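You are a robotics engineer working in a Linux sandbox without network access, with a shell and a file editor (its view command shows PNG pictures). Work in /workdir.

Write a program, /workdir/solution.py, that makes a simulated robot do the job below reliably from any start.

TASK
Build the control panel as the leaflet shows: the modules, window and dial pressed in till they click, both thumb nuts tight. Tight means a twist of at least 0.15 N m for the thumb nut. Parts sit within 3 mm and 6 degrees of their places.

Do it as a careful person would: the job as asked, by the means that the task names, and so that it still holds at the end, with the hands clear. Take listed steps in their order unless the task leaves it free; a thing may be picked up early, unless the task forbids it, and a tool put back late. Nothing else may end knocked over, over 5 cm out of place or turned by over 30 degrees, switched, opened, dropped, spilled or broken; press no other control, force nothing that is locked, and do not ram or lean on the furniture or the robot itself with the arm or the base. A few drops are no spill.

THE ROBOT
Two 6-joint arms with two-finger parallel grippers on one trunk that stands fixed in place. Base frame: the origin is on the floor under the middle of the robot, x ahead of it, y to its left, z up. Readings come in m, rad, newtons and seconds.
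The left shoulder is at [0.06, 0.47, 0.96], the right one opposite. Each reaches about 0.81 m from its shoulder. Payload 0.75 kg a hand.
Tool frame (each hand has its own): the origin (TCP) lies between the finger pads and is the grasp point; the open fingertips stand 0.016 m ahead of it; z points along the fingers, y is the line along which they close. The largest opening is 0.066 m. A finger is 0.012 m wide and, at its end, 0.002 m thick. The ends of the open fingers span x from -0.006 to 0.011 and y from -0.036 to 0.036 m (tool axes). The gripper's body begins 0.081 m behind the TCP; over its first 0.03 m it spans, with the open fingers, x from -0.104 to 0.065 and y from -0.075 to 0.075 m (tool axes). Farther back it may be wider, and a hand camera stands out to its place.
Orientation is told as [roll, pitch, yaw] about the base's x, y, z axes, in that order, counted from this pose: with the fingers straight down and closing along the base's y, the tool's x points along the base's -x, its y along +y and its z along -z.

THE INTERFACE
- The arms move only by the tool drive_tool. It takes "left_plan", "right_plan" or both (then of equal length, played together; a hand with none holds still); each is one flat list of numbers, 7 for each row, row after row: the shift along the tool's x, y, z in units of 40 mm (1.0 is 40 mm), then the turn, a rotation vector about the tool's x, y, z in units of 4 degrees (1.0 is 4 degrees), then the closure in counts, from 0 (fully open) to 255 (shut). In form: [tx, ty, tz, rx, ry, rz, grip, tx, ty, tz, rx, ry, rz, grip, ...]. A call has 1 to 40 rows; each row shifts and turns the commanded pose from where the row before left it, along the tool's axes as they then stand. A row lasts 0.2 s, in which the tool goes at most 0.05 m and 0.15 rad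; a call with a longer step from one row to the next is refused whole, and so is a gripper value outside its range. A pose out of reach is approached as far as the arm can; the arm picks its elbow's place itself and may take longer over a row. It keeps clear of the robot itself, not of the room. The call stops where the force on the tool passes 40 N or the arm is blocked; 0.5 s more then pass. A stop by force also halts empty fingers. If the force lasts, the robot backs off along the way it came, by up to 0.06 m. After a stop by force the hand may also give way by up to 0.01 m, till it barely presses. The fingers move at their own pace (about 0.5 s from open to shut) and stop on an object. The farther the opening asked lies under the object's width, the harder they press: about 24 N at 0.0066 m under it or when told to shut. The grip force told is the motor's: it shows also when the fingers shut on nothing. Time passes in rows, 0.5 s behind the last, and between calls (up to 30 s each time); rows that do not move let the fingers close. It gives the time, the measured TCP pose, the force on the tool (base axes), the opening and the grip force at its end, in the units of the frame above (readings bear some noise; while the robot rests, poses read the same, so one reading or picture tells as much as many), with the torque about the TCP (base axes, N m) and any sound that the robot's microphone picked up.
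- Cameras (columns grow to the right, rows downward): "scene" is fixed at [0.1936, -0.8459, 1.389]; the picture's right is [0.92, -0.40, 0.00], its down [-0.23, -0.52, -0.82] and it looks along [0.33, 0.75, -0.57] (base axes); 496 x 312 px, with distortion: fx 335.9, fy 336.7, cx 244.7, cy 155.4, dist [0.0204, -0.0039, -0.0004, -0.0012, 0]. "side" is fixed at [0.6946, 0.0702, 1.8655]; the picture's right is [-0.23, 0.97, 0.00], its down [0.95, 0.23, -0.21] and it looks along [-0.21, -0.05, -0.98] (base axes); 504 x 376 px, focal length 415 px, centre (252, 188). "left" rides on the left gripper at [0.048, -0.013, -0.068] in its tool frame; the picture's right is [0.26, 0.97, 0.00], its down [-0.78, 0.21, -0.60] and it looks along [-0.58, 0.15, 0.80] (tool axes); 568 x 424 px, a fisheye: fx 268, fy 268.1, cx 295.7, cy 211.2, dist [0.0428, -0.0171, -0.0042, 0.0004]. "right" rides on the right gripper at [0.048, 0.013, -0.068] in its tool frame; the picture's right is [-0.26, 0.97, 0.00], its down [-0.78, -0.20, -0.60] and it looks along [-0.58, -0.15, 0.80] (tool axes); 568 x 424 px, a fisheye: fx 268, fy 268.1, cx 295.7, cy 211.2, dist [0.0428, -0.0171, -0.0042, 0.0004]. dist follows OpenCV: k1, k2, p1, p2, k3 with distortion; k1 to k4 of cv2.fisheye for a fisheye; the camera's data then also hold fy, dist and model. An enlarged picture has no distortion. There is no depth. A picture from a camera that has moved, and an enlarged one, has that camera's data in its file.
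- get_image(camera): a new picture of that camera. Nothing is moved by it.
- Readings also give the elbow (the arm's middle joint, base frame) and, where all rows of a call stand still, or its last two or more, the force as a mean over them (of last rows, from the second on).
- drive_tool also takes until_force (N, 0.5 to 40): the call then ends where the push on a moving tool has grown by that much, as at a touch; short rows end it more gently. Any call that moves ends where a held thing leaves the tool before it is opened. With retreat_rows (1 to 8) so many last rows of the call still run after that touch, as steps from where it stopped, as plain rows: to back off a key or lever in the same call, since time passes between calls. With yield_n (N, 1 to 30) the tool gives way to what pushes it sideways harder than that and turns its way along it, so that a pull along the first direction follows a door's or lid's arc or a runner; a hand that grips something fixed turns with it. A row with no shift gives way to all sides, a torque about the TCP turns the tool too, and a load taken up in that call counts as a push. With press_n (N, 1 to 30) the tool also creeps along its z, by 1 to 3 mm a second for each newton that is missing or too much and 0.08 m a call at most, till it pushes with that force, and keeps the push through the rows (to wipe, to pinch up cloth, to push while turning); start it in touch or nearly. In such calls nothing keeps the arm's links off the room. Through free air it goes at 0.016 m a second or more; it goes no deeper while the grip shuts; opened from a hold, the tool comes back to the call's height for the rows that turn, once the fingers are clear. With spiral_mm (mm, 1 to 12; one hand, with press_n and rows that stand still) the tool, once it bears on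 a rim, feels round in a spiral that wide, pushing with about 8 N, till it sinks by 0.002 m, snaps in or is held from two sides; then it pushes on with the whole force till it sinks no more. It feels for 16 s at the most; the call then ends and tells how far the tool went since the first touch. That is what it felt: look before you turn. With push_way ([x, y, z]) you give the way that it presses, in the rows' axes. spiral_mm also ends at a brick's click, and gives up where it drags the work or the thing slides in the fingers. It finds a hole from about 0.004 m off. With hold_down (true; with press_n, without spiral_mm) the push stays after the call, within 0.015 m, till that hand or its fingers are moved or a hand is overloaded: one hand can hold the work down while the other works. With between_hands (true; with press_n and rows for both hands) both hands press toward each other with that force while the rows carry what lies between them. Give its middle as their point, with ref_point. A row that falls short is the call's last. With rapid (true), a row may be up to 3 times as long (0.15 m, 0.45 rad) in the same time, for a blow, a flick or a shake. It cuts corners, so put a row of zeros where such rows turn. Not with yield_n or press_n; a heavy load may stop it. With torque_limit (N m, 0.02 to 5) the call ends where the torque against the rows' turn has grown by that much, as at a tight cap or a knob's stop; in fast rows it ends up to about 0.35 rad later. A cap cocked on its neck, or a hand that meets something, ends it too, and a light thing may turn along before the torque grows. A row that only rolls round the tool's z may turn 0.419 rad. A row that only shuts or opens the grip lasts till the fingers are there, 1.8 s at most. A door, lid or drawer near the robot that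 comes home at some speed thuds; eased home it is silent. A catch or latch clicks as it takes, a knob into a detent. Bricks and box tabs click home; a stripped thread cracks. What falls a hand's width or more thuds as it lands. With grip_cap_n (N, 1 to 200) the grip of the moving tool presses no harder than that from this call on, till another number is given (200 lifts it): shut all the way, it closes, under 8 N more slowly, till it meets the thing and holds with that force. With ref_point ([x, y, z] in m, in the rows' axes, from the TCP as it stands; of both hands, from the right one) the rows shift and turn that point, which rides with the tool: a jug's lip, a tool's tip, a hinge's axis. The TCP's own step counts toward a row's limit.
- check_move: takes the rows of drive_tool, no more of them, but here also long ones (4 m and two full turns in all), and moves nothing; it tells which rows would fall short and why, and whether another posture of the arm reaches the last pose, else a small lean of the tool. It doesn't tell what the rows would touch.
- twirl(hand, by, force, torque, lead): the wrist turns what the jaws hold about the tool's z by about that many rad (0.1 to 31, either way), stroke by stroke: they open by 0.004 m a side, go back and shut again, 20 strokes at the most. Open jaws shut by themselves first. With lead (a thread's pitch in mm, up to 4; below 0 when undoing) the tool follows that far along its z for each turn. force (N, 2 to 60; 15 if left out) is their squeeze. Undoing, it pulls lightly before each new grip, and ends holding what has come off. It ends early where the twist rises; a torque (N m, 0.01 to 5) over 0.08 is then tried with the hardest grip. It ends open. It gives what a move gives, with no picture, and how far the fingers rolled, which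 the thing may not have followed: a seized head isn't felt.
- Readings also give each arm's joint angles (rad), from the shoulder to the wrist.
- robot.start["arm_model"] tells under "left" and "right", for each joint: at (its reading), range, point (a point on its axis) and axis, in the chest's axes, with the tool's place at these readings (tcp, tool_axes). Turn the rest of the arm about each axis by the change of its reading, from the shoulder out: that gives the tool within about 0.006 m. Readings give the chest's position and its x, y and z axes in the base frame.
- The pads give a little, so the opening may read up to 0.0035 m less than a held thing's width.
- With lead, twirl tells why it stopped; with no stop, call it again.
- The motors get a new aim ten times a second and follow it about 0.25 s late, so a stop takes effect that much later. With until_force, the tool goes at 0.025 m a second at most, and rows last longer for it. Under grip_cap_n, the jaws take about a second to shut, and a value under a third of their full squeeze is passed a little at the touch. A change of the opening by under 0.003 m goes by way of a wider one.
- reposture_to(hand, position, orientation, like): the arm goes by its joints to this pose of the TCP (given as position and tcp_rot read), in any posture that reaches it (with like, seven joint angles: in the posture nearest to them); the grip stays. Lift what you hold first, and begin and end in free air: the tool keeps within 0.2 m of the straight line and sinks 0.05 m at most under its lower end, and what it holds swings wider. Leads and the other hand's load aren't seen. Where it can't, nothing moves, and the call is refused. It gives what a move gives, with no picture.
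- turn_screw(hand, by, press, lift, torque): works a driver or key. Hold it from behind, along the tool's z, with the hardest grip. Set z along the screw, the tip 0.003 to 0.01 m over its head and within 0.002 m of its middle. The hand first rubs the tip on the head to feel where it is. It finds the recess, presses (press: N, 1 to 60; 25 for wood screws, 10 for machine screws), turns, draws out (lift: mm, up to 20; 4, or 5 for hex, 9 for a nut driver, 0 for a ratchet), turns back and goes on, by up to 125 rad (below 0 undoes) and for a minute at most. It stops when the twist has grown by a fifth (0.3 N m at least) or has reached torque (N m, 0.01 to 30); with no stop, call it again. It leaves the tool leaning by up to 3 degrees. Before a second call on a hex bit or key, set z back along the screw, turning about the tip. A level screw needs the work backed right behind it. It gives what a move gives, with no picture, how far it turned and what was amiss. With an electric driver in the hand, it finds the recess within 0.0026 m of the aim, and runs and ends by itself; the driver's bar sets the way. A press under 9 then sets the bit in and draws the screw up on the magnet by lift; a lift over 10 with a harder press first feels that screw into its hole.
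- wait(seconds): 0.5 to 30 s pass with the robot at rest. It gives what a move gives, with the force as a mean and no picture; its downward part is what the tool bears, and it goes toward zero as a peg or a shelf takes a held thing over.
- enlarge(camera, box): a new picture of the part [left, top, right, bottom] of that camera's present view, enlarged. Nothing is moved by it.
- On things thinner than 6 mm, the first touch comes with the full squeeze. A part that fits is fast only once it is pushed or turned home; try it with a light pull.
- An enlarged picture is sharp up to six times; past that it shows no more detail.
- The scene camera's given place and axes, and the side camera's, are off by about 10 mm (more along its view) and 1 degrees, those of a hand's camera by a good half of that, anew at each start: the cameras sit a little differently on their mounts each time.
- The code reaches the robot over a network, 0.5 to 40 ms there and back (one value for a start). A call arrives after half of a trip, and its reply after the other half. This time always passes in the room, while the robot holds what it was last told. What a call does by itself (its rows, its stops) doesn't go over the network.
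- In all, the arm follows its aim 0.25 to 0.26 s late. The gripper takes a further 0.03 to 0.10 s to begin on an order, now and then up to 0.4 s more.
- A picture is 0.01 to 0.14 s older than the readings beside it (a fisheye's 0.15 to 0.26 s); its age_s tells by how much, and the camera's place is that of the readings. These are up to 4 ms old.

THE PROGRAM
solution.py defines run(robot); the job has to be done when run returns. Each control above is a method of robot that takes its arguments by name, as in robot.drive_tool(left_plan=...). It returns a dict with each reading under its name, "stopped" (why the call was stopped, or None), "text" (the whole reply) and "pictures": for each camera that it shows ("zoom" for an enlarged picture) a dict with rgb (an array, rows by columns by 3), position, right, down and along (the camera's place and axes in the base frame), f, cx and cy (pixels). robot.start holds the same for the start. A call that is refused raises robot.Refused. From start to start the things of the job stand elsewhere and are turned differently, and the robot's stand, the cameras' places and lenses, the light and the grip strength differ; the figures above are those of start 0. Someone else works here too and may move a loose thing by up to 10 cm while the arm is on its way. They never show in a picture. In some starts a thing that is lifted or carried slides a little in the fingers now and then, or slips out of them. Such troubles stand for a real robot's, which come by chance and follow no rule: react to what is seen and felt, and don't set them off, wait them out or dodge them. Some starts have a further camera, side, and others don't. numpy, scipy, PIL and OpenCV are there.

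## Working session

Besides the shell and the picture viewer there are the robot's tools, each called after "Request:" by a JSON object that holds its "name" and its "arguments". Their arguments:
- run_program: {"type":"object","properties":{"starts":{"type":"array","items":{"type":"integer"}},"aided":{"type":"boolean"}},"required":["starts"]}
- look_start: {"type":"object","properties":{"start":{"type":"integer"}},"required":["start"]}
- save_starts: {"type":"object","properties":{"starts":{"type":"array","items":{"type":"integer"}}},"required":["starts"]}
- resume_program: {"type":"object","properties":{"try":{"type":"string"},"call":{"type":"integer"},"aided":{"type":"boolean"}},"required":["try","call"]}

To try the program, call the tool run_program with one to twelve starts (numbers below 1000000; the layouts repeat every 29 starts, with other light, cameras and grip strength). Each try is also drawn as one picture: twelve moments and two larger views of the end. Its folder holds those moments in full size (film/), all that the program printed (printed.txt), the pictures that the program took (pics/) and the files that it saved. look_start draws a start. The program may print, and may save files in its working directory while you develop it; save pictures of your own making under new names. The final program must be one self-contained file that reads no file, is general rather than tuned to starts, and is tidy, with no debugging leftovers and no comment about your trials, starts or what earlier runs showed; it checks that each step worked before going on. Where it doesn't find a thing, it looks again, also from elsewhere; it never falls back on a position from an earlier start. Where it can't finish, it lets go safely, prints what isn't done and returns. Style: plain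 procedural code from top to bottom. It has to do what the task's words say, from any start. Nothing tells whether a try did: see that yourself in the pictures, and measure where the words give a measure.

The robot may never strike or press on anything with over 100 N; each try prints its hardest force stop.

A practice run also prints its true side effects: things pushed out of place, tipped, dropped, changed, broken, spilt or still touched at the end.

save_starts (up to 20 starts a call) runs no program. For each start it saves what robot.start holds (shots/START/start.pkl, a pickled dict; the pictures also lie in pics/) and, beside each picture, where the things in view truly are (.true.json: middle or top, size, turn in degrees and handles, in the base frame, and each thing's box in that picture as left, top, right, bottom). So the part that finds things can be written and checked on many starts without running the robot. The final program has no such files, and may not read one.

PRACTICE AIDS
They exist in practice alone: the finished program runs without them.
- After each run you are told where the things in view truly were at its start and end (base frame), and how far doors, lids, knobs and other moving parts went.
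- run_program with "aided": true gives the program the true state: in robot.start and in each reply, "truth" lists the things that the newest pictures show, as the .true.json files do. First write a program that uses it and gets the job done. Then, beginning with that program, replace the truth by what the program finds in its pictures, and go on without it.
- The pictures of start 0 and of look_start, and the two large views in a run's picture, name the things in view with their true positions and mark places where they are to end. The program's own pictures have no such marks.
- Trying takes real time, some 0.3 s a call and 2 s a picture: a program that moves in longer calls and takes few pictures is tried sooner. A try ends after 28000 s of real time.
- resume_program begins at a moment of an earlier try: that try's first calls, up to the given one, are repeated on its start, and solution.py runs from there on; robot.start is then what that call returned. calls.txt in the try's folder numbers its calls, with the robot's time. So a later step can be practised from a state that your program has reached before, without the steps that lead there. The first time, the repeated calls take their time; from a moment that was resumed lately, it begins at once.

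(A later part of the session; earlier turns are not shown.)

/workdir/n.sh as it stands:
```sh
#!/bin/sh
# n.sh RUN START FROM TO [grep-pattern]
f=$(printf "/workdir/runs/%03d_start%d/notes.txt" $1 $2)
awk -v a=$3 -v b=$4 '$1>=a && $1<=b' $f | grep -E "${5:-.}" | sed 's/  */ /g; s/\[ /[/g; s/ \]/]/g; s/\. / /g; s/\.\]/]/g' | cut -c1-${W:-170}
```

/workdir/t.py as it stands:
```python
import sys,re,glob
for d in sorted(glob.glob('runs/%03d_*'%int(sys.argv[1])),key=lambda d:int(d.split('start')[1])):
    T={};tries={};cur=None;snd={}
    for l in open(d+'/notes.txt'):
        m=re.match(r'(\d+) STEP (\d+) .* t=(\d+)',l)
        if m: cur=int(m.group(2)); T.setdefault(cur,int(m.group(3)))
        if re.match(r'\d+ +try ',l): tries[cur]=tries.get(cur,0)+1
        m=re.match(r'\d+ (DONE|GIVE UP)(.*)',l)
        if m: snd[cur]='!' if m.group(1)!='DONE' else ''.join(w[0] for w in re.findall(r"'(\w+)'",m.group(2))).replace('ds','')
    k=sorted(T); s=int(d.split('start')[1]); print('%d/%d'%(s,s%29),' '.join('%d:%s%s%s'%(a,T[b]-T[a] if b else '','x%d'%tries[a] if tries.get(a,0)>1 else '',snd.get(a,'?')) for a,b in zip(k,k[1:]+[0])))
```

Request:
{"name": "run_program", "arguments": {"starts": [79,75,58,68,72,62,89,91,103,107,111,115], "aided": true}}

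```text
start 79: the program ran to its end; ended at 863 s after 690 calls; force stops 0; side effects: none; picture: runs/034_start79/film.png
truly, at the start (base frame, m): panel housing middle [0.514, -0.065, 0.771], turned -84.0 degrees; circuit board middle [0.324, -0.038, 0.767], turned 80.0 degrees; grey push button middle [0.51, 0.358, 0.764], turned -124.0 degrees; grey push button middle [0.575, 0.248, 0.764], turned 144.0 degrees; grey push button middle [0.359, 0.273, 0.764], turned -14.0 degrees; grey push button middle [0.478, 0.207, 0.764], turned 43.0 degrees; green push button middle [0.312, 0.327, 0.764], turned 111.0 degrees; red push button middle [0.336, 0.219, 0.764], turned -10.0 degrees; light ring middle [0.597, 0.298, 0.754], turned -180.0 degrees; fascia middle [0.445, -0.303, 0.764], turned 0.0 degrees; display module middle [0.306, 0.165, 0.758], turned 17.0 degrees; selector switch middle [0.321, 0.381, 0.767], turned -55.0 degrees; relay middle [0.376, 0.393, 0.757], turned -111.0 degrees; relay middle [0.452, 0.176, 0.757], turned -2.0 degrees; coding plug middle [0.417, 0.104, 0.757], turned 55.0 degrees; buzzer middle [0.456, 0.383, 0.756], turned -33.0 degrees
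truly, at the end (base frame, m): panel housing middle [0.487, -0.011, 0.771], turned -87.0 degrees; circuit board middle [0.487, -0.011, 0.766], turned -87.0 degrees; grey push button middle [0.51, 0.358, 0.764], turned -124.0 degrees; grey push button middle [0.575, 0.248, 0.764], turned 144.0 degrees; grey push button middle [0.359, 0.273, 0.764], turned -14.0 degrees; grey push button middle [0.478, 0.207, 0.764], turned 43.0 degrees; green push button middle [0.312, 0.327, 0.764], turned 111.0 degrees; red push button middle [0.336, 0.219, 0.764], turned -10.0 degrees; light ring middle [0.482, 0.073, 0.776], turned 161.0 degrees; fascia middle [0.487, -0.012, 0.775], turned -87.0 degrees; display module middle [0.306, 0.165, 0.758], turned 17.0 degrees; selector switch middle [0.482, 0.074, 0.777], turned 93.0 degrees; relay middle [0.376, 0.393, 0.757], turned -111.0 degrees; relay middle [0.452, 0.176, 0.757], turned -2.0 degrees; coding plug middle [0.417, 0.104, 0.757], turned 55.0 degrees; buzzer middle [0.456, 0.383, 0.756], turned -33.0 degrees

start 75: the program ran to its end; ended at 1091 s after 792 calls; force stops 0; side effects: none; picture: runs/034_start75/film.png
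truly, at the start (base frame, m): panel housing middle [0.507, -0.185, 0.771], turned -90.0 degrees; circuit board middle [0.352, -0.184, 0.767], turned 95.0 degrees; grey push button middle [0.405, 0.219, 0.764], turned -172.0 degrees; grey push button middle [0.499, 0.261, 0.764], turned 16.0 degrees; grey push button middle [0.404, 0.059, 0.764], turned -15.0 degrees; grey push button middle [0.575, 0.073, 0.764], turned -69.0 degrees; green push button middle [0.285, 0.012, 0.764], turned -42.0 degrees; red push button middle [0.553, 0.278, 0.755], turned -19.0 degrees; light ring middle [0.512, 0.207, 0.754], turned -121.0 degrees; fascia middle [0.626, -0.536, 0.755], turned -119.0 degrees; display module middle [0.38, 0.007, 0.758], turned 15.0 degrees; selector switch middle [0.3, 0.206, 0.767], turned 124.0 degrees; relay middle [0.336, 0.126, 0.757], turned -44.0 degrees; relay middle [0.577, 0.155, 0.757], turned -98.0 degrees; coding plug middle [0.543, 0.001, 0.757], turned -49.0 degrees; buzzer middle [0.585, 0.197, 0.756], turned -119.0 degrees
truly, at the end (base frame, m): panel housing middle [0.477, -0.209, 0.771], turned -84.0 degrees; circuit board middle [0.477, -0.209, 0.766], turned -84.0 degrees; grey push button middle [0.405, 0.219, 0.764], turned -172.0 degrees; grey push button middle [0.499, 0.261, 0.764], turned 16.0 degrees; grey push button middle [0.404, 0.059, 0.764], turned -15.0 degrees; grey push button middle [0.575, 0.073, 0.764], turned -69.0 degrees; green push button middle [0.285, 0.012, 0.764], turned -42.0 degrees; red push button middle [0.553, 0.278, 0.755], turned -19.0 degrees; light ring middle [0.467, -0.125, 0.776], turned -126.0 degrees; fascia middle [0.477, -0.209, 0.775], turned -84.0 degrees; display module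 middle [0.38, 0.007, 0.758], turned 15.0 degrees; selector switch middle [0.467, -0.124, 0.777], turned 96.0 degrees; relay middle [0.336, 0.126, 0.757], turned -44.0 degrees; relay middle [0.577, 0.155, 0.757], turned -98.0 degrees; coding plug middle [0.543, 0.001, 0.757], turned -49.0 degrees; buzzer middle [0.585, 0.197, 0.756], turned -119.0 degrees

start 58: the program ran to its end; ended at 1062 s after 814 calls; force stops 0; side effects: none; picture: runs/034_start58/film.png
truly, at the start (base frame, m): panel housing middle [0.563, -0.037, 0.771], turned -90.0 degrees; circuit board middle [0.428, -0.032, 0.767], turned -90.0 degrees; grey push button middle [0.626, 0.17, 0.764], turned -28.0 degrees; grey push button middle [0.544, 0.382, 0.764], turned 131.0 degrees; grey push button middle [0.455, 0.277, 0.764], turned 24.0 degrees; grey push button middle [0.357, -0.049, 0.764], turned 39.0 degrees; green push button middle [0.662, 0.247, 0.764], turned -108.0 degrees; red push button middle [0.516, 0.326, 0.764], turned -27.0 degrees; light ring middle [0.507, 0.437, 0.745], turned -107.0 degrees; fascia middle [0.529, -0.285, 0.764], turned 0.0 degrees; display module middle [0.373, 0.17, 0.758], turned -44.0 degrees; selector switch middle [0.516, 0.201, 0.767], turned -139.0 degrees; relay middle [0.59, 0.329, 0.757], turned -56.0 degrees; relay middle [0.645, 0.345, 0.757], turned 70.0 degrees; coding plug middle [0.554, 0.434, 0.749], turned -11.0 degrees; buzzer middle [0.41, 0.406, 0.756], turned 9.0 degrees
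truly, at the end (base frame, m): panel housing middle [0.524, -0.127, 0.771], turned -88.0 degrees; circuit board middle [0.524, -0.126, 0.766], turned -88.0 degrees; grey push button middle [0.626, 0.171, 0.764], turned -28.0 degrees; grey push button middle [0.544, 0.382, 0.764], turned 131.0 degrees; grey push button middle [0.455, 0.277, 0.764], turned 24.0 degrees; grey push button middle [0.357, -0.049, 0.764], turned 39.0 degrees; green push button middle [0.662, 0.247, 0.764], turned -108.0 degrees; red push button middle [0.516, 0.326, 0.764], turned -27.0 degrees; fascia middle [0.523, -0.126, 0.775], turned -88.0 degrees; display module middle [0.373, 0.17, 0.758], turned -44.0 degrees; selector switch middle [0.521, -0.041, 0.777], turned 92.0 degrees; relay middle [0.59, 0.329, 0.757], turned -56.0 degrees; relay middle [0.645, 0.345, 0.757], turned 70.0 degrees; coding plug middle [0.554, 0.434, 0.749], turned -11.0 degrees; buzzer middle [0.41, 0.406, 0.756], turned 9.0 degrees; display window middle [0.545, -0.157, 0.784], turned -88.0 degrees

start 68: the program ran to its end; ended at 1253 s after 820 calls; force stops 0; side effects: none; picture: runs/034_start68/film.png
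truly, at the start (base frame, m): panel housing middle [0.557, -0.035, 0.771], turned -90.0 degrees; circuit board middle [0.422, -0.03, 0.767], turned -90.0 degrees; grey push button middle [0.47, 0.32, 0.764], turned 127.0 degrees; grey push button middle [0.638, 0.109, 0.764], turned -119.0 degrees; grey push button middle [0.666, 0.276, 0.764], turned 16.0 degrees; grey push button middle [0.348, 0.286, 0.764], turned 142.0 degrees; green push button middle [0.466, 0.367, 0.764], turned 11.0 degrees; red push button middle [0.524, 0.33, 0.764], turned 89.0 degrees; light ring middle [0.472, 0.428, 0.75], turned 174.0 degrees; fascia middle [0.522, -0.283, 0.764], turned 0.0 degrees; display module middle [0.403, 0.176, 0.758], turned 119.0 degrees; selector switch middle [0.627, 0.34, 0.767], turned 8.0 degrees; relay middle [0.559, 0.4, 0.757], turned -167.0 degrees; relay middle [0.651, 0.204, 0.757], turned 58.0 degrees; coding plug middle [0.366, 0.345, 0.757], turned 77.0 degrees; buzzer middle [0.415, 0.429, 0.747], turned 0.0 degrees
truly, at the end (base frame, m): panel housing middle [0.521, -0.131, 0.771], turned -87.0 degrees; circuit board middle [0.52, -0.131, 0.766], turned -87.0 degrees; grey push button middle [0.47, 0.32, 0.764], turned 127.0 degrees; grey push button middle [0.638, 0.109, 0.764], turned -119.0 degrees; grey push button middle [0.666, 0.276, 0.764], turned 16.0 degrees; grey push button middle [0.348, 0.286, 0.764], turned 142.0 degrees; green push button middle [0.466, 0.367, 0.764], turned 11.0 degrees; red push button middle [0.524, 0.33, 0.764], turned 89.0 degrees; light ring middle [0.516, -0.046, 0.776], turned 176.0 degrees; fascia middle [0.521, -0.131, 0.775], turned -87.0 degrees; display module middle [0.403, 0.176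, 0.758], turned 119.0 degrees; selector switch middle [0.516, -0.046, 0.777], turned -87.0 degrees; relay middle [0.559, 0.4, 0.757], turned -167.0 degrees; relay middle [0.651, 0.204, 0.757], turned 58.0 degrees; coding plug middle [0.366, 0.345, 0.757], turned 77.0 degrees; buzzer middle [0.415, 0.429, 0.747], turned 0.0 degrees

start 72: the program ran to its end; ended at 1245 s after 978 calls; force stops 0; side effects: none; picture: runs/034_start72/film.png
truly, at the start (base frame, m): panel housing middle [0.58, -0.028, 0.771], turned -91.0 degrees; circuit board middle [0.445, -0.022, 0.767], turned -91.0 degrees; grey push button middle [0.448, 0.212, 0.764], turned -47.0 degrees; grey push button middle [0.446, 0.256, 0.764], turned 42.0 degrees; grey push button middle [0.433, 0.299, 0.764], turned -43.0 degrees; grey push button middle [0.466, 0.152, 0.764], turned 5.0 degrees; green push button middle [0.461, 0.383, 0.764], turned 98.0 degrees; red push button middle [0.557, 0.388, 0.764], turned 103.0 degrees; light ring middle [0.684, 0.35, 0.754], turned 79.0 degrees; fascia middle [0.622, -0.39, 0.759], turned 94.0 degrees; display module middle [0.401, 0.167, 0.758], turned 169.0 degrees; selector switch middle [0.629, 0.413, 0.767], turned -142.0 degrees; relay middle [0.589, 0.216, 0.757], turned 93.0 degrees; relay middle [0.367, 0.303, 0.757], turned -122.0 degrees; coding plug middle [0.472, 0.418, 0.757], turned 74.0 degrees; buzzer middle [0.625, 0.315, 0.756], turned 143.0 degrees
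truly, at the end (base frame, m): panel housing middle [0.536, -0.154, 0.771], turned -92.0 degrees; circuit board middle [0.536, -0.154, 0.766], turned -91.0 degrees; grey push button middle [0.448, 0.212, 0.764], turned -47.0 degrees; grey push button middle [0.446, 0.256, 0.764], turned 42.0 degrees; grey push button middle [0.433, 0.299, 0.764], turned -43.0 degrees; grey push button middle [0.466, 0.152, 0.764], turned 5.0 degrees; green push button middle [0.461, 0.383, 0.764], turned 98.0 degrees; red push button middle [0.557, 0.388, 0.764], turned 103.0 degrees; light ring middle [0.537, -0.069, 0.776], turned 35.0 degrees; fascia middle [0.536, -0.154, 0.775], turned -92.0 degrees; display module middle [0.401, 0.167, 0.758], turned 169.0 degrees; selector switch middle [0.538, -0.069, 0.777], turned 178.0 degrees; relay middle [0.589, 0.216, 0.757], turned 93.0 degrees; relay middle [0.367, 0.303, 0.757], turned -122.0 degrees; coding plug middle [0.472, 0.418, 0.757], turned 74.0 degrees; buzzer middle [0.625, 0.315, 0.756], turned 143.0 degrees

start 62: the program ran to its end; ended at 956 s after 741 calls; force stops 0; side effects: none; picture: runs/034_start62/film.png
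truly, at the start (base frame, m): panel housing middle [0.572, -0.025, 0.771], turned -92.0 degrees; circuit board middle [0.437, -0.016, 0.767], turned -92.0 degrees; grey push button middle [0.366, -0.008, 0.764], turned 170.0 degrees; grey push button middle [0.369, 0.042, 0.764], turned 118.0 degrees; grey push button middle [0.661, 0.294, 0.764], turned 94.0 degrees; grey push button middle [0.459, 0.244, 0.764], turned -112.0 degrees; green push button middle [0.634, 0.177, 0.764], turned -139.0 degrees; red push button middle [0.378, 0.291, 0.764], turned -97.0 degrees; light ring middle [0.451, 0.416, 0.754], turned 132.0 degrees; fascia middle [0.666, -0.37, 0.76], turned 167.0 degrees; display module middle [0.414, 0.215, 0.758], turned -92.0 degrees; selector switch middle [0.381, 0.37, 0.767], turned -102.0 degrees; relay middle [0.611, 0.322, 0.757], turned 55.0 degrees; relay middle [0.662, 0.263, 0.757], turned 167.0 degrees; coding plug middle [0.566, 0.369, 0.757], turned 104.0 degrees; buzzer middle [0.502, 0.417, 0.756], turned 74.0 degrees
truly, at the end (base frame, m): panel housing middle [0.541, 0.013, 0.771], turned -88.0 degrees; circuit board middle [0.54, 0.013, 0.766], turned -89.0 degrees; grey push button middle [0.366, -0.008, 0.764], turned 170.0 degrees; grey push button middle [0.369, 0.042, 0.764], turned 118.0 degrees; grey push button middle [0.661, 0.294, 0.764], turned 94.0 degrees; grey push button middle [0.459, 0.244, 0.764], turned -112.0 degrees; green push button middle [0.634, 0.177, 0.764], turned -139.0 degrees; red push button middle [0.378, 0.291, 0.764], turned -97.0 degrees; light ring middle [0.539, 0.098, 0.776], turned 47.0 degrees; fascia middle [0.54, 0.012, 0.775], turned -89.0 degrees; display module middle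 [0.414, 0.215, 0.758], turned -92.0 degrees; selector switch middle [0.538, 0.098, 0.777], turned -178.0 degrees; relay middle [0.611, 0.322, 0.757], turned 55.0 degrees; relay middle [0.662, 0.263, 0.757], turned 167.0 degrees; coding plug middle [0.566, 0.369, 0.757], turned 104.0 degrees; buzzer middle [0.502, 0.417, 0.756], turned 74.0 degrees

start 89: the program ran to its end; ended at 1234 s after 938 calls; force stops 0; side effects: none; picture: runs/034_start89/film.png
truly, at the start (base frame, m): panel housing middle [0.557, -0.035, 0.771], turned -90.0 degrees; circuit board middle [0.427, 0.0, 0.767], turned 83.0 degrees; grey push button middle [0.563, 0.401, 0.764], turned -154.0 degrees; grey push button middle [0.569, 0.255, 0.764], turned 50.0 degrees; grey push button middle [0.352, 0.352, 0.764], turned 137.0 degrees; grey push button middle [0.423, 0.394, 0.764], turned 166.0 degrees; green push button middle [0.338, -0.016, 0.764], turned -42.0 degrees; red push button middle [0.623, 0.293, 0.764], turned -62.0 degrees; light ring middle [0.4, 0.447, 0.745], turned -97.0 degrees; fascia middle [0.633, -0.39, 0.761], turned 49.0 degrees; display module middle [0.379, 0.212, 0.758], turned 30.0 degrees; selector switch middle [0.555, 0.158, 0.767], turned 48.0 degrees; relay middle [0.493, 0.24, 0.757], turned 93.0 degrees; relay middle [0.516, 0.358, 0.757], turned 36.0 degrees; coding plug middle [0.615, 0.182, 0.757], turned 11.0 degrees; buzzer middle [0.502, 0.18, 0.756], turned -104.0 degrees
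truly, at the end (base frame, m): panel housing middle [0.523, -0.01, 0.771], turned -84.0 degrees; circuit board middle [0.523, -0.009, 0.766], turned -84.0 degrees; grey push button middle [0.563, 0.401, 0.764], turned -154.0 degrees; grey push button middle [0.569, 0.255, 0.764], turned 50.0 degrees; grey push button middle [0.352, 0.352, 0.764], turned 137.0 degrees; grey push button middle [0.423, 0.394, 0.764], turned 166.0 degrees; green push button middle [0.338, -0.016, 0.764], turned -42.0 degrees; red push button middle [0.623, 0.293, 0.764], turned -62.0 degrees; light ring middle [0.515, 0.075, 0.776], turned 157.0 degrees; fascia middle [0.523, -0.01, 0.775], turned -84.0 degrees; display module middle [0.379, 0.212, 0.758], turned 30.0 degrees; selector switch middle [0.515, 0.075, 0.777], turned 6.0 degrees; relay middle [0.493, 0.24, 0.757], turned 93.0 degrees; relay middle [0.516, 0.358, 0.757], turned 36.0 degrees; coding plug middle [0.615, 0.182, 0.757], turned 11.0 degrees; buzzer middle [0.502, 0.18, 0.756], turned -104.0 degrees

start 91: the program ran to its end; ended at 2126 s after 1361 calls; force stops 0; side effects: none; picture: runs/034_start91/film.png
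truly, at the start (base frame, m): panel housing middle [0.572, -0.025, 0.771], turned -92.0 degrees; circuit board middle [0.437, -0.016, 0.767], turned -92.0 degrees; grey push button middle [0.366, -0.008, 0.764], turned 170.0 degrees; grey push button middle [0.369, 0.042, 0.764], turned 118.0 degrees; grey push button middle [0.661, 0.294, 0.764], turned 94.0 degrees; grey push button middle [0.459, 0.244, 0.764], turned -112.0 degrees; green push button middle [0.634, 0.177, 0.764], turned -139.0 degrees; red push button middle [0.378, 0.291, 0.764], turned -97.0 degrees; light ring middle [0.451, 0.416, 0.754], turned 132.0 degrees; fascia middle [0.666, -0.37, 0.76], turned 167.0 degrees; display module middle [0.414, 0.215, 0.758], turned -92.0 degrees; selector switch middle [0.381, 0.37, 0.767], turned -102.0 degrees; relay middle [0.611, 0.322, 0.757], turned 55.0 degrees; relay middle [0.662, 0.263, 0.757], turned 167.0 degrees; coding plug middle [0.566, 0.369, 0.757], turned 104.0 degrees; buzzer middle [0.502, 0.417, 0.756], turned 74.0 degrees
truly, at the end (base frame, m): panel housing middle [0.536, -0.158, 0.771], turned -88.0 degrees; circuit board middle [0.536, -0.159, 0.766], turned -88.0 degrees; grey push button middle [0.366, -0.008, 0.764], turned 170.0 degrees; grey push button middle [0.369, 0.042, 0.764], turned 118.0 degrees; grey push button middle [0.661, 0.294, 0.764], turned 94.0 degrees; grey push button middle [0.459, 0.244, 0.764], turned -112.0 degrees; green push button middle [0.634, 0.177, 0.764], turned -139.0 degrees; red push button middle [0.378, 0.291, 0.764], turned -97.0 degrees; light ring middle [0.533, -0.074, 0.776], turned -72.0 degrees; fascia middle [0.537, -0.159, 0.775], turned -88.0 degrees; display module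 middle [0.414, 0.215, 0.758], turned -92.0 degrees; selector switch middle [0.533, -0.074, 0.777], turned 2.0 degrees; relay middle [0.611, 0.322, 0.757], turned 55.0 degrees; relay middle [0.662, 0.263, 0.757], turned 167.0 degrees; coding plug middle [0.566, 0.369, 0.757], turned 104.0 degrees; buzzer middle [0.502, 0.417, 0.756], turned 74.0 degrees

start 103: the program ran to its end; ended at 868 s after 698 calls; force stops 0; side effects: none; picture: runs/034_start103/film.png
truly, at the start (base frame, m): panel housing middle [0.525, -0.011, 0.771], turned -93.0 degrees; circuit board middle [0.373, -0.065, 0.767], turned -93.0 degrees; grey push button middle [0.619, 0.025, 0.764], turned 128.0 degrees; grey push button middle [0.422, 0.314, 0.764], turned 172.0 degrees; grey push button middle [0.612, 0.346, 0.764], turned -97.0 degrees; grey push button middle [0.427, 0.281, 0.764], turned 172.0 degrees; green push button middle [0.417, 0.393, 0.764], turned -40.0 degrees; red push button middle [0.63, 0.089, 0.764], turned 4.0 degrees; light ring middle [0.483, 0.398, 0.754], turned 45.0 degrees; fascia middle [0.632, -0.347, 0.763], turned -28.0 degrees; display module middle [0.404, 0.132, 0.758], turned -171.0 degrees; selector switch middle [0.351, 0.375, 0.767], turned -31.0 degrees; relay middle [0.403, 0.248, 0.757], turned -115.0 degrees; relay middle [0.326, 0.324, 0.757], turned 74.0 degrees; coding plug middle [0.386, 0.441, 0.757], turned 1.0 degrees; buzzer middle [0.638, 0.296, 0.756], turned 62.0 degrees
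truly, at the end (base frame, m): panel housing middle [0.515, -0.001, 0.771], turned -90.0 degrees; circuit board middle [0.515, -0.001, 0.766], turned -90.0 degrees; grey push button middle [0.619, 0.025, 0.764], turned 128.0 degrees; grey push button middle [0.422, 0.314, 0.764], turned 172.0 degrees; grey push button middle [0.612, 0.346, 0.764], turned -97.0 degrees; grey push button middle [0.427, 0.281, 0.764], turned 172.0 degrees; green push button middle [0.417, 0.393, 0.764], turned -40.0 degrees; red push button middle [0.63, 0.089, 0.764], turned 4.0 degrees; light ring middle [0.515, 0.084, 0.776], turned 1.0 degrees; fascia middle [0.515, 0.0, 0.775], turned -90.0 degrees; display module middle [0.404, 0.132, 0.758], turned -171.0 degrees; selector switch middle [0.515, 0.084, 0.777], turned 180.0 degrees; relay middle [0.403, 0.248, 0.757], turned -115.0 degrees; relay middle [0.326, 0.324, 0.757], turned 74.0 degrees; coding plug middle [0.386, 0.441, 0.757], turned 1.0 degrees; buzzer middle [0.638, 0.296, 0.756], turned 62.0 degrees

start 107: the program ran to its end; ended at 856 s after 675 calls; force stops 0; side effects: none; picture: runs/034_start107/film.png
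truly, at the start (base frame, m): panel housing middle [0.557, -0.035, 0.771], turned -90.0 degrees; circuit board middle [0.403, -0.098, 0.767], turned 101.0 degrees; grey push button middle [0.636, 0.338, 0.764], turned 68.0 degrees; grey push button middle [0.385, 0.407, 0.764], turned 92.0 degrees; grey push button middle [0.442, 0.142, 0.764], turned -130.0 degrees; grey push button middle [0.485, 0.408, 0.764], turned -57.0 degrees; green push button middle [0.551, 0.153, 0.764], turned -130.0 degrees; red push button middle [0.342, 0.193, 0.764], turned 41.0 degrees; light ring middle [0.571, 0.321, 0.754], turned 36.0 degrees; fascia middle [0.65, -0.433, 0.758], turned -76.0 degrees; display module middle [0.434, 0.218, 0.758], turned -166.0 degrees; selector switch middle [0.539, 0.43, 0.762], turned -84.0 degrees; relay middle [0.504, 0.22, 0.757], turned 112.0 degrees; relay middle [0.452, 0.262, 0.757], turned -2.0 degrees; coding plug middle [0.605, 0.264, 0.757], turned 158.0 degrees; buzzer middle [0.436, 0.294, 0.756], turned 120.0 degrees
truly, at the end (base frame, m): panel housing middle [0.526, -0.009, 0.771], turned -86.0 degrees; circuit board middle [0.525, -0.009, 0.766], turned -86.0 degrees; grey push button middle [0.636, 0.338, 0.764], turned 68.0 degrees; grey push button middle [0.385, 0.407, 0.764], turned 92.0 degrees; grey push button middle [0.442, 0.142, 0.764], turned -130.0 degrees; grey push button middle [0.485, 0.408, 0.764], turned -57.0 degrees; green push button middle [0.509, 0.335, 0.764], turned -114.0 degrees; red push button middle [0.342, 0.193, 0.764], turned 41.0 degrees; light ring middle [0.52, 0.075, 0.776], turned 68.0 degrees; fascia middle [0.526, -0.009, 0.775], turned -86.0 degrees; display module middle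 [0.434, 0.218, 0.758], turned -166.0 degrees; relay middle [0.488, 0.153, 0.757], turned 94.0 degrees; relay middle [0.452, 0.262, 0.757], turned -2.0 degrees; coding plug middle [0.605, 0.264, 0.757], turned 158.0 degrees; buzzer middle [0.436, 0.294, 0.756], turned 120.0 degrees; display window middle [0.548, -0.04, 0.784], turned 95.0 degrees

start 111: the program ran to its end; ended at 844 s after 686 calls; force stops 0; side effects: none; picture: runs/034_start111/film.png
truly, at the start (base frame, m): panel housing middle [0.557, -0.035, 0.771], turned -90.0 degrees; circuit board middle [0.422, -0.03, 0.767], turned -90.0 degrees; grey push button middle [0.352, 0.256, 0.764], turned 125.0 degrees; grey push button middle [0.696, 0.233, 0.764], turned 46.0 degrees; grey push button middle [0.567, 0.41, 0.764], turned -133.0 degrees; grey push button middle [0.348, 0.003, 0.764], turned 109.0 degrees; green push button middle [0.642, 0.195, 0.764], turned 139.0 degrees; red push button middle [0.484, 0.472, 0.755], turned 51.0 degrees; light ring middle [0.635, 0.306, 0.754], turned -91.0 degrees; fascia middle [0.522, -0.283, 0.764], turned 0.0 degrees; display module middle [0.439, 0.217, 0.758], turned 77.0 degrees; selector switch middle [0.495, 0.234, 0.767], turned -10.0 degrees; relay middle [0.385, 0.354, 0.757], turned 55.0 degrees; relay middle [0.639, 0.06, 0.757], turned 31.0 degrees; coding plug middle [0.342, 0.066, 0.757], turned 127.0 degrees; buzzer middle [0.495, 0.414, 0.756], turned 37.0 degrees
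truly, at the end (base frame, m): panel housing middle [0.52, 0.008, 0.771], turned -92.0 degrees; circuit board middle [0.519, 0.009, 0.766], turned -92.0 degrees; grey push button middle [0.352, 0.256, 0.764], turned 125.0 degrees; grey push button middle [0.696, 0.233, 0.764], turned 46.0 degrees; grey push button middle [0.567, 0.41, 0.764], turned -133.0 degrees; grey push button middle [0.348, 0.003, 0.764], turned 109.0 degrees; green push button middle [0.642, 0.195, 0.764], turned 139.0 degrees; red push button middle [0.484, 0.472, 0.755], turned 51.0 degrees; light ring middle [0.522, 0.094, 0.776], turned -47.0 degrees; fascia middle [0.519, 0.008, 0.775], turned -92.0 degrees; display module middle [0.439, 0.217, 0.758], turned 77.0 degrees; selector switch middle [0.522, 0.094, 0.777], turned 178.0 degrees; relay middle [0.385, 0.354, 0.757], turned 55.0 degrees; relay middle [0.639, 0.06, 0.757], turned 31.0 degrees; coding plug middle [0.342, 0.066, 0.757], turned 127.0 degrees; buzzer middle [0.495, 0.414, 0.756], turned 37.0 degrees

start 115: the program ran to its end; ended at 982 s after 770 calls; force stops 0; side effects: none; picture: runs/034_start115/film.png
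truly, at the start (base frame, m): panel housing middle [0.564, 0.178, 0.771], turned -89.0 degrees; circuit board middle [0.429, 0.181, 0.767], turned -89.0 degrees; grey push button middle [0.636, 0.394, 0.764], turned 13.0 degrees; grey push button middle [0.636, 0.547, 0.764], turned -19.0 degrees; grey push button middle [0.628, 0.444, 0.764], turned -99.0 degrees; grey push button middle [0.622, 0.476, 0.764], turned 44.0 degrees; green push button middle [0.497, 0.406, 0.764], turned -126.0 degrees; red push button middle [0.64, 0.301, 0.764], turned 58.0 degrees; light ring middle [0.441, 0.373, 0.754], turned -57.0 degrees; fascia middle [0.533, -0.07, 0.764], turned 1.0 degrees; display module middle [0.406, 0.613, 0.758], turned 39.0 degrees; selector switch middle [0.565, 0.6, 0.767], turned 139.0 degrees; relay middle [0.525, 0.466, 0.757], turned -115.0 degrees; relay middle [0.645, 0.26, 0.757], turned -107.0 degrees; coding plug middle [0.38, 0.406, 0.757], turned -22.0 degrees; buzzer middle [0.522, 0.617, 0.756], turned -10.0 degrees
truly, at the end (base frame, m): panel housing middle [0.542, 0.207, 0.771], turned -92.0 degrees; circuit board middle [0.542, 0.207, 0.766], turned -92.0 degrees; grey push button middle [0.636, 0.394, 0.764], turned 13.0 degrees; grey push button middle [0.636, 0.547, 0.764], turned -19.0 degrees; grey push button middle [0.628, 0.444, 0.764], turned -99.0 degrees; grey push button middle [0.622, 0.476, 0.764], turned 44.0 degrees; green push button middle [0.497, 0.406, 0.764], turned -126.0 degrees; red push button middle [0.64, 0.301, 0.764], turned 58.0 degrees; light ring middle [0.546, 0.292, 0.776], turned -110.0 degrees; fascia middle [0.542, 0.207, 0.775], turned -92.0 degrees; display module middle [0.406,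 0.613, 0.758], turned 39.0 degrees; selector switch middle [0.546, 0.292, 0.777], turned 87.0 degrees; relay middle [0.525, 0.466, 0.757], turned -115.0 degrees; relay middle [0.645, 0.26, 0.757], turned -107.0 degrees; coding plug middle [0.38, 0.406, 0.757], turned -22.0 degrees; buzzer middle [0.522, 0.617, 0.756], turned -10.0 degrees
```

```bash
cd /workdir; python3 s.py 034 | cut -c1-220; python3 t.py 034 | cut -c1-260
```

```text
== start 58 (layout 0) t 1058 fails 0 
   0 circuit board @84 144s picks 2 slides 0  145: doesn't go into its seat
   15 thumb nut @424 161s picks 3 slides 0  P P P 496: isn't where it was S
   18 window @749 88s picks 1 slides 0  756:there is no way to grip  762:there is no way to grip  768:there is no way to grip  P
== start 62 (layout 4) t 898 fails 0 
   0 circuit board @82 86s picks 2 slides 0  108:something is in way
   1 selector switch @158 94s picks 1 slides 0  P S
   18 window @601 127s picks 2 slides 0  S
== start 68 (layout 10) t 871 fails 1 
   14 fascia @234 40s picks 1 slides 0  260:stopped in row 1 (right hand): hel
   18 window @530 194s picks 4 slides 0 FAIL ow isn't found P 632: isn't where it was S S S S S S S S S S S S S S S S S S S S S S S S S
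== start 72 (layout 14) t 1241 fails 0 
   0 circuit board @82 259s picks 4 slides 0  S 215:panel isn't where it was
   17 dial @744 95s picks 3 slides 0  
   18 window @854 142s picks 1 slides 0  S 906:there is no way to grip  909:there is no way to grip  912:there is no way to grip  P P
== start 75 (layout 17) t 1087 fails 1 
   17 dial @533 72s picks 2 slides 0 FAIL al isn't found S S S S S S S S S S S S S S S S S S S S S S S S S
== start 79 (layout 21) t 858 fails 0 
== start 89 (layout 2) t 1228 fails 0 
   18 window @627 398s picks 4 slides 0  S 902: doesn't go into its seat
== start 91 (layout 4) t 1668 fails 1 
   1 selector switch @131 114s picks 1 slides 0  P S
   17 dial @603 56s picks 2 slides 0 FAIL al isn't found S S S S S S S S S S S S S S S S S S S S S S S S S S S S S S
   18 window @871 471s picks 6 slides 0  P P S 1084:something is in way S S 1129:right arm falls short S S S S S S S S S S S S S S S S S S S S S S S S S S S S S S S
== start 103 (layout 16) t 826 fails 0 
== start 107 (layout 20) t 851 fails 0 
   15 thumb nut @316 107s picks 3 slides 0  P P
== start 111 (layout 24) t 802 fails 0 
   1 selector switch @131 58s picks 1 slides 0  P 178:pop
   18 window @621 45s picks 1 slides 0  655:pop
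== start 115 (layout 28) t 962 fails 0 
   15 thumb nut @248 306s picks 2 slides 0  529: doesn't get tight
   18 window @609 184s picks 3 slides 0  P
58/0 0:151x5 1:165 13:54x4 14:53 15:313 17:89 18:
62/4 0:92 1:94 13:39x2 14:60 15:266 17:77 18:
68/10 0:55 1:75 13:41 14:46 15:213 17:102 18:!
72/14 0:266x4 1:151 13:37x2 14:97x2 15:277 17:127x2 18:
75/17 0:56 1:73 13:99x4 14:56 15:261 17:324x2! 18:
79/21 0:58 1:36 13:61x4 14:58 15:305 17:99 18:x2
89/2 0:80 1:119 13:65 14:52 15:286 17:82 18:x13
91/4 0:59 1:132x2 13:90x6 14:65 15:277 17:429! 18:
103/16 0:59 1:40 13:31 14:83 15:298 17:103 18:
107/20 0:85 1:80x2 13:54x4 14:57 15:294 17:87 18:
111/24 0:58 1:79ps 13:61x4 14:58 15:266 17:92 18:ps
115/28 0:58 1:33 13:30 14:93 15:327 17:86 18:x3
```

```bash
cd /workdir; for s in 75 91 72; do echo == $s; awk '/STEP 17/,/STEP 18/' runs/034_start$s/notes.txt | grep -v "search\|press" | cut -c1-140 | head -75 | awk '/ try dial/{c=16} {a[NR]=$0} / try dial/{for(i=NR-9;i<NR;i++)print a[i]} c&&c--'; done
```

```text
== 75
547  hold 0.76 [-0. -0. 0.1 0. 0. 0. ]
548  panel 0.92 [-0.6 -0.9 0.1 0.3 0.2 0.1]
549   approach [-2.3 1.3 -1. ] 0.10 [ -0. -12. 4. 2. -7. -2.]
550   approach [0.5 1.6 2.8] 0.30 [ -0. -9. -12. 6. 8. -8.]
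551   approach [0.6 0.8 0.8] -0.20 [ 5. -10. -22. -1. 1. 7.]
552   approach [-0.1 0.1 -0.3] 0.21 [ 5. -9. -20. 0. -3. 3.]
553   down 0 [1.1 0.7 3.5]
554   down 0 [1. 1.3 2.4]
555   down 0 [0.5 1.2 1.3]
555  try dial 0 0 lean 1 1.27 ['due']
559 STEP 17 dial 1 call 559 t=733 cpu=78
562  mark 0.75 1
562  mark 0.75 1
562  examine dial right 0.65 [-0.8 0. 1.5] tilt 0.90 foot 35.51
565  mark 0.66 7
565  mark 0.66 7
565  examine dial right 0.68 [-0.1 -1.2 0.9] tilt 7.73 foot 32.27
566  panel 0.91 [ 0. -0.6 -0.1 0.2 0.2 -0.1]
566  seated? [-0.3 -0.7 1.1] [7.5 0.9 8. ]
566  plan right 0.10 lean 7.73 width 46.00 stretch 522.29
569  mark 0.68 353
569  hover 0.83 [-0.3 -0.6 0.4 -7.5 0.8 -7.4]
570   approach [-0.1 -1.7 -0.4] -0.35 [ 1. -9. -3. 3. 4. 2.]
571   approach [0.8 0.3 1.3] 0.17 [ 1. -11. -5. 1. 4. 0.]
572  gap 45.00 46.00
577  mark 0.79 0
577  hold 0.79 [-0. 0.1 0. -0.2 -0. -0. ]
578  panel 0.95 [-0.7 0.6 0.2 0.3 0.3 -0.1]
579   approach [-0.7 -0.9 -0.7] 0.08 [ 4. -14. 7. -2. -8. 2.]
580   approach [0.8 0.1 1.6] 0.13 [ 4. -13. -2. -4. -0. 0.]
581   approach [0.8 0.6 1.7] 0.07 [ -6. -41. -5. -0. -5. -7.]
582   approach [-0.3 -0.6 -0. ] 0.07 [ -6. -41. -12. 3. -5. -7.]
583   down 0 [1.5 1.5 4.4]
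584   down 0 [1.3 1.2 4.6]
584  try dial 0 0 lean 0 4.56 ['due']
588 STEP 17 dial 2 call 588 t=767 cpu=82
591  mark 0.31 9
591  mark 0.31 9
591  examine dial right 0.41 [2.5 2.6 4.8] tilt 7.14 foot 36.38
594  mark 0.22 318
594  mark 0.16 19
594  examine dial right 0.44 [5.4 3.3 4.2] tilt 90.47 foot 25.53
597  mark 0.09 183
597  mark 0.35 5
597  examine dial right 0.47 [0.6 4.6 6.9] tilt 89.29 foot 28.15
600  mark 0.10 3
600  mark 0.04 64
600  examine dial right 0.35 [ 1. 0.6 -0.5] tilt 9.88 foot 30.06
702  astray [ -0.2 -56.4 1.6 -0.1 0.1 -0.3]
707  astray [ 0.8 -15. 1. 0.1 -0.3 0. ]
== 91
633  hold 0.80 [-0.2 -0.1 -0.5 0.3 0.6 -0.1]
633  seat cost 0.27 detour 3.24
636  mark 0.51 359
636  hold 0.80 [-0.1 -0. 0.4 0.1 -0.1 1. ]
637  panel 0.96 [ 0.7 0.9 -0.5 -0.1 0.1 0.7]
638   approach [ 0.8 -1.3 1.8] 0.00 [ 5. -13. -4. -1. -6. 5.]
639   approach [-0. -0.5 0.2] -0.00 [ 5. -26. -18. 4. -5. 4.]
640   down 0 [ 0.5 -0. 3.8]
641   down 0 [ 0.2 -1.3 4.1]
641  try dial 0 0 lean 10 4.07 ['due']
645 STEP 17 dial 2 call 645 t=824 cpu=86
648  mark 0.18 217
648  mark 0.03 111
648  examine dial left 0.38 [ 2.7 -0.1 17.4] tilt 87.97 foot 38.70
651  mark 0.21 290
651  mark 0.18 355
651  examine dial left 0.40 [-0.2 -2.8 12.6] tilt 85.90 foot 33.59
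654  mark 0.01 237
654  mark 0.12 65
654  examine dial left 0.50 [ 4.5 -1.8 6.5] tilt 97.40 foot 27.26
657  mark 0.07 277
657  mark 0.12 275
657  examine dial left 0.31 [0.3 1.9 7. ] tilt 98.35 foot 27.75
666  mark 0.03 214
666  mark 0.01 203
== 72
780  mark 0.48 359
780  hold 0.89 [ 0.6 -0.1 0.7 0.3 -0.1 1. ]
780  seat cost 0.33 detour 3.35
783  mark 0.41 0
783  hold 0.88 [-0.1 -0. 0.2 -0. -0.1 0. ]
784  panel 0.96 [ 0.7 1. -0.1 -0. -0.3 0.6]
785   approach [ 1.2 -1.2 4.6] 0.05 [ 6. -17. -6. 0. -3. 5.]
786   approach [-0.5 -0.4 -0.9] -0.10 [ 5. -41. -17. 0. -0. 2.]
787   down 0 [ 1.1 -1.3 6.3]
787  try dial 0 0 lean 10 6.30 ['due']
791 STEP 17 dial 2 call 791 t=1030 cpu=101
794  mark 0.28 347
794  mark 0.28 347
794  examine dial left 0.43 [-1.1 0.7 4.6] tilt 10.50 foot 36.22
797  mark 0.53 272
797  mark 0.70 133
797  examine dial left 0.79 [ 0.7 -2. 6. ] tilt 18.21 foot 35.03
800  mark 0.76 0
800  examine dial left 0.76 [ 1.8 -0.8 6.3] tilt 17.88 foot 35.39
801  panel 0.97 [ 0.3 0.5 -0.4 0. -0.1 0.1]
801  seated? [ 1.5 -1.3 6.6] [12.2 13.1 0.1]
801  plan left 2.52 lean 12.15 width 46.00 stretch 573.60
804  mark 0.64 359
804  hover 0.84 [-0.6 -0.4 -0.1 0.1 1. -0.9]
805   approach [-0.5 -1.4 -0.9] 0.01 [-3. -8. -7. 2. -2. -2.]
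811  hold 0.75 [ 1.3 -0.1 1.1 0.3 0.2 -0.2]
811  seat cost 2.32 detour 4.78
814  mark 0.56 0
814  hold 0.81 [ 0. 0. 0.1 -0. 0.1 0. ]
815  panel 0.93 [-1.2 -0.1 -0.3 0.2 -0.3 0.2]
816   approach [ 2.5 -1.7 4.2] 0.15 [ 6. -13. -10. -4. -5. 3.]
817   approach [-0.2 0.3 0.9] 0.12 [ 5. -31. -19. -2. -1. 6.]
818   down 0 [ 0.5 -0.6 3.4]
819   down 0 [ 0.8 -0.9 3.7]
819  try dial 0 0 lean 30 3.68 ['due']
823 STEP 17 dial 3 call 823 t=1067 cpu=106
826  mark 0.60 356
826  mark 0.73 180
826  examine dial left 0.63 [-0.2 1. 0.2] tilt 6.65 foot 32.81
829  mark 0.74 273
829  mark 0.74 273
829  examine dial left 0.73 [-0. 0.1 0.9] tilt 0.21 foot 35.99
```

```bash
cd /workdir; cat > dev/ap.py <<'E'
import sys,glob,re,numpy as np
np.set_printoptions(precision=1,suppress=True,linewidth=200)
A=[]
for d in sorted(glob.glob('/workdir/runs/%03d_*'%int(sys.argv[1]))):
    cur=[];S=[]
    for l in open(d+'/notes.txt'):
        if '  approach' in l:
            v=[float(x) for x in re.findall(r'-?\d+\.\d*',l)]; cur.append(v[:4])
        elif cur: S.append(np.array(cur)); cur=[]
    F=np.array([s[0] for s in S]); A+=S
    print(d[-8:],len(S),'first',F.mean(0),F.std(0),'n %.1f'%np.mean([len(s) for s in S]),'zmax %.1f'%F[:,2].max(),'6:',sum(len(s)>=6 for s in S))
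for k in range(6):
    X=np.array([s[k] for s in A if len(s)>k])
    if len(X): print(k,len(X),'lat med %.1f p90 %.1f'%tuple(np.percentile(np.hypot(X[:,0],X[:,1]),[50,90])),'z %.1f +- %.1f'%(X[:,2].mean(),X[:,2].std()))
# steer results
P=np.array([np.r_[s[k],s[k+1]] for s in A for k in range(len(s)-1)])
st=(np.linalg.norm(P[:,:3],axis=1)<=3.5)&(P[:,2]<=1.5)
for n,m in(('steer',st),('move',~st)):
    X=P[m]; print(n,len(X),'before lat %.1f after med %.1f p90 %.1f'%(np.median(np.hypot(X[:,0],X[:,1])),*np.percentile(np.hypot(X[:,4],X[:,5]),[50,90])),'z %.1f +- %.1f'%(X[:,6].mean(),X[:,6].std()))
    print(np.round(np.linalg.lstsq(np.c_[X[:,:3],np.ones(len(X))],X[:,4:7],rcond=None)[0].T,2).tolist())
E
python3 dev/ap.py 34
```

```text
start103 35 first [-0.1  0.1  0.1  0. ] [1.  1.1 2.2 0.1] n 2.8 zmax 11.4 6: 2
start107 34 first [ 0.3 -0.3  0.4  0. ] [1.2 1.1 2.7 0.2] n 2.7 zmax 12.8 6: 1
start111 35 first [-0. -0.  0. -0.] [1.  1.2 2.3 0.2] n 2.8 zmax 11.6 6: 3
start115 41 first [-0.5 -0.2 -0.4 -0. ] [1.  1.1 1.3 0.2] n 2.7 zmax 3.3 6: 6
_start58 41 first [ 0.2 -0.  -0.1 -0. ] [1.1 1.1 2.1 0.2] n 2.8 zmax 7.1 6: 4
_start62 34 first [ 0.2 -0.   0.4 -0.1] [1.4 1.3 2.9 0.2] n 2.7 zmax 14.4 6: 3
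_start68 30 first [ 0.1  0.1 -0.2  0. ] [1.3 1.3 2.8 0.2] n 2.6 zmax 13.8 6: 3
_start72 45 first [ 0.1  0.1  0.1 -0. ] [1.4 1.4 2.1 0.1] n 3.4 zmax 5.9 6: 8
_start75 32 first [-0.2 -0.1 -0.6 -0. ] [1.1 1.  1.4 0.1] n 3.0 zmax 3.1 6: 3
_start79 38 first [-0.1  0.   0.  -0. ] [0.9 0.9 1.4 0.1] n 3.2 zmax 4.3 6: 5
_start89 48 first [ 0.1  0.4 -0.1 -0. ] [1.2 1.  1.9 0.2] n 2.9 zmax 8.5 6: 3
_start91 42 first [ 0.8 -0.3 -0.  -0.1] [2.7 1.8 3.4 0.2] n 2.9 zmax 10.3 6: 5
0 455 lat med 1.2 p90 2.6 z -0.0 +- 2.3
1 341 lat med 1.1 p90 2.2 z 1.1 +- 1.8
2 217 lat med 1.1 p90 2.1 z 0.5 +- 2.1
3 142 lat med 1.1 p90 2.2 z 0.3 +- 1.9
4 84 lat med 1.0 p90 2.5 z -0.1 +- 2.1
5 46 lat med 1.2 p90 2.6 z 0.1 +- 2.4
steer 504 before lat 1.4 after med 1.1 p90 2.1 z 0.6 +- 1.7
[[0.18, -0.11, 0.04, 0.08], [-0.01, 0.31, -0.0, 0.02], [0.23, -0.19, 0.34, 0.81]]
move 354 before lat 1.7 after med 1.1 p90 2.4 z 0.7 +- 2.4
[[0.6, 0.1, -0.18, 0.14], [0.08, 0.4, -0.02, 0.06], [-0.46, 0.04, 0.38, 0.31]]
```

```bash
cd /workdir; W=120 ./n.sh 034 62 90 112; W=120 ./n.sh 034 68 245 262; awk '/STEP 15/,/STEP 17/' runs/034_start79/notes.txt | grep "approach\| nut " | cut -c1-100 | sed -n 8,40p
```

```text
300   approach [ 1.1 -0.2 1.4] 0.15 [ -7. -9. -13. -0. 7. -3.]
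301   approach [ 0.6 -2.5 3. ] 0.21 [ -7. -11. -13. 2. -3. -0.]
302   approach [-0.2 0.3 -1. ] 0.08 [ -6. -11. -15. 6. -3. -5.]
310   approach [-0.1 -2.1 0.5] -0.06 [ 8. -3. -19. -2. 10. 5.]
311   approach [ 2.4 -1.9 3.7] -0.18 [ 7. -8. -21. 2. 2. -0.]
312   approach [-1. -0.8 0.1] 0.04 [ 6. -9. -23. 0. 6. 1.]
313   approach [-0.1 0.2 0. ] -0.07 [ 6. -8. -23. 2. 7. -2.]
320  try thumb nut 0 0 lean 0 -7.49 []
324 STEP 15 thumb nut 2 call 324 t=442 cpu=71
327  examine thumb nut left 0.83 [-0.5 -0. 0.2] tilt 0.29 foot 38.90
331  nut 0.81 [476.1 121. 787.3] 4.52
332   approach [-0.6 -0.3 1.9] -0.14 [ 5. -17. 4. 3. -5. 2.]
333   approach [-0.4 -0.4 2. ] -0.14 [ 6. -46. 3. 3. -5. -7.]
334   approach [-0.4 -0.3 1.8] -0.14 [ 5. -46. 3. 3. -5. -7.]
335   approach [-0.4 -0.2 1.6] -0.14 [ 5. -46. 4. 3. -6. -7.]
348  nut 0.81 [476.5 120.7 786.6] 3.83
349   approach [ 0.5 0.4 -0.8] 0.16 [ 3. -2. -33. 3. 17. 5.]
362  nut 0.81 [475.2 120.7 785.6] 2.85
363   approach [ 0.2 1.8 -0.4] 0.06 [ 1. -14. 5. 4. -7. 1.]
364   approach [2.1 0.3 3.3] 0.08 [ 1. -12. -10. -5. 8. 6.]
365   approach [2. 0.4 3.2] 0.08 [ -9. -34. -26. 3. 8. -7.]
366   approach [ 0.4 0.8 -1.5] 0.07 [ -6. -35. -22. -1. 4. -3.]
379  nut 0.81 [473.6 121.2 784.7] 1.99
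380   approach [-0. -0. 0.2] 0.01 [ 5. -13. 2. 2. -7. 4.]
393  nut 0.84 [473.9 121.2 783.9] 1.10
394   approach [-0.9 1.2 -1.8] -0.20 [ 4. -8. -17. 3. 1. -1.]
395   approach [-0.2 0.4 -1.6] -0.20 [ 4. -6. -15. 1. -0. -3.]
396   approach [-0.1 0.5 -1. ] -0.20 [ 4. -4. -15. 0. -0. -7.]
409  nut 0.81 [473.7 121.2 782.8] 0.03
410   approach [0.3 1.3 1.4] 0.26 [ 2. -15. -8. 4. -1. 5.]
411   approach [0.8 0.9 1.3] -0.16 [ 2. -18. -1. -2. -9. 4.]
412   approach [-0.5 0.2 1.3] -0.10 [ 2. -19. -0. -2. -8. 3.]
425  nut 0.82 [474.5 121.2 782.1] -0.68awk: fatal: cannot open file `/workdir/runs/028_start62/notes.txt' for reading: No such file or directory
awk: fatal: cannot open file `/workdir/runs/028_start68/notes.txt' for reading: No such file or directory
```

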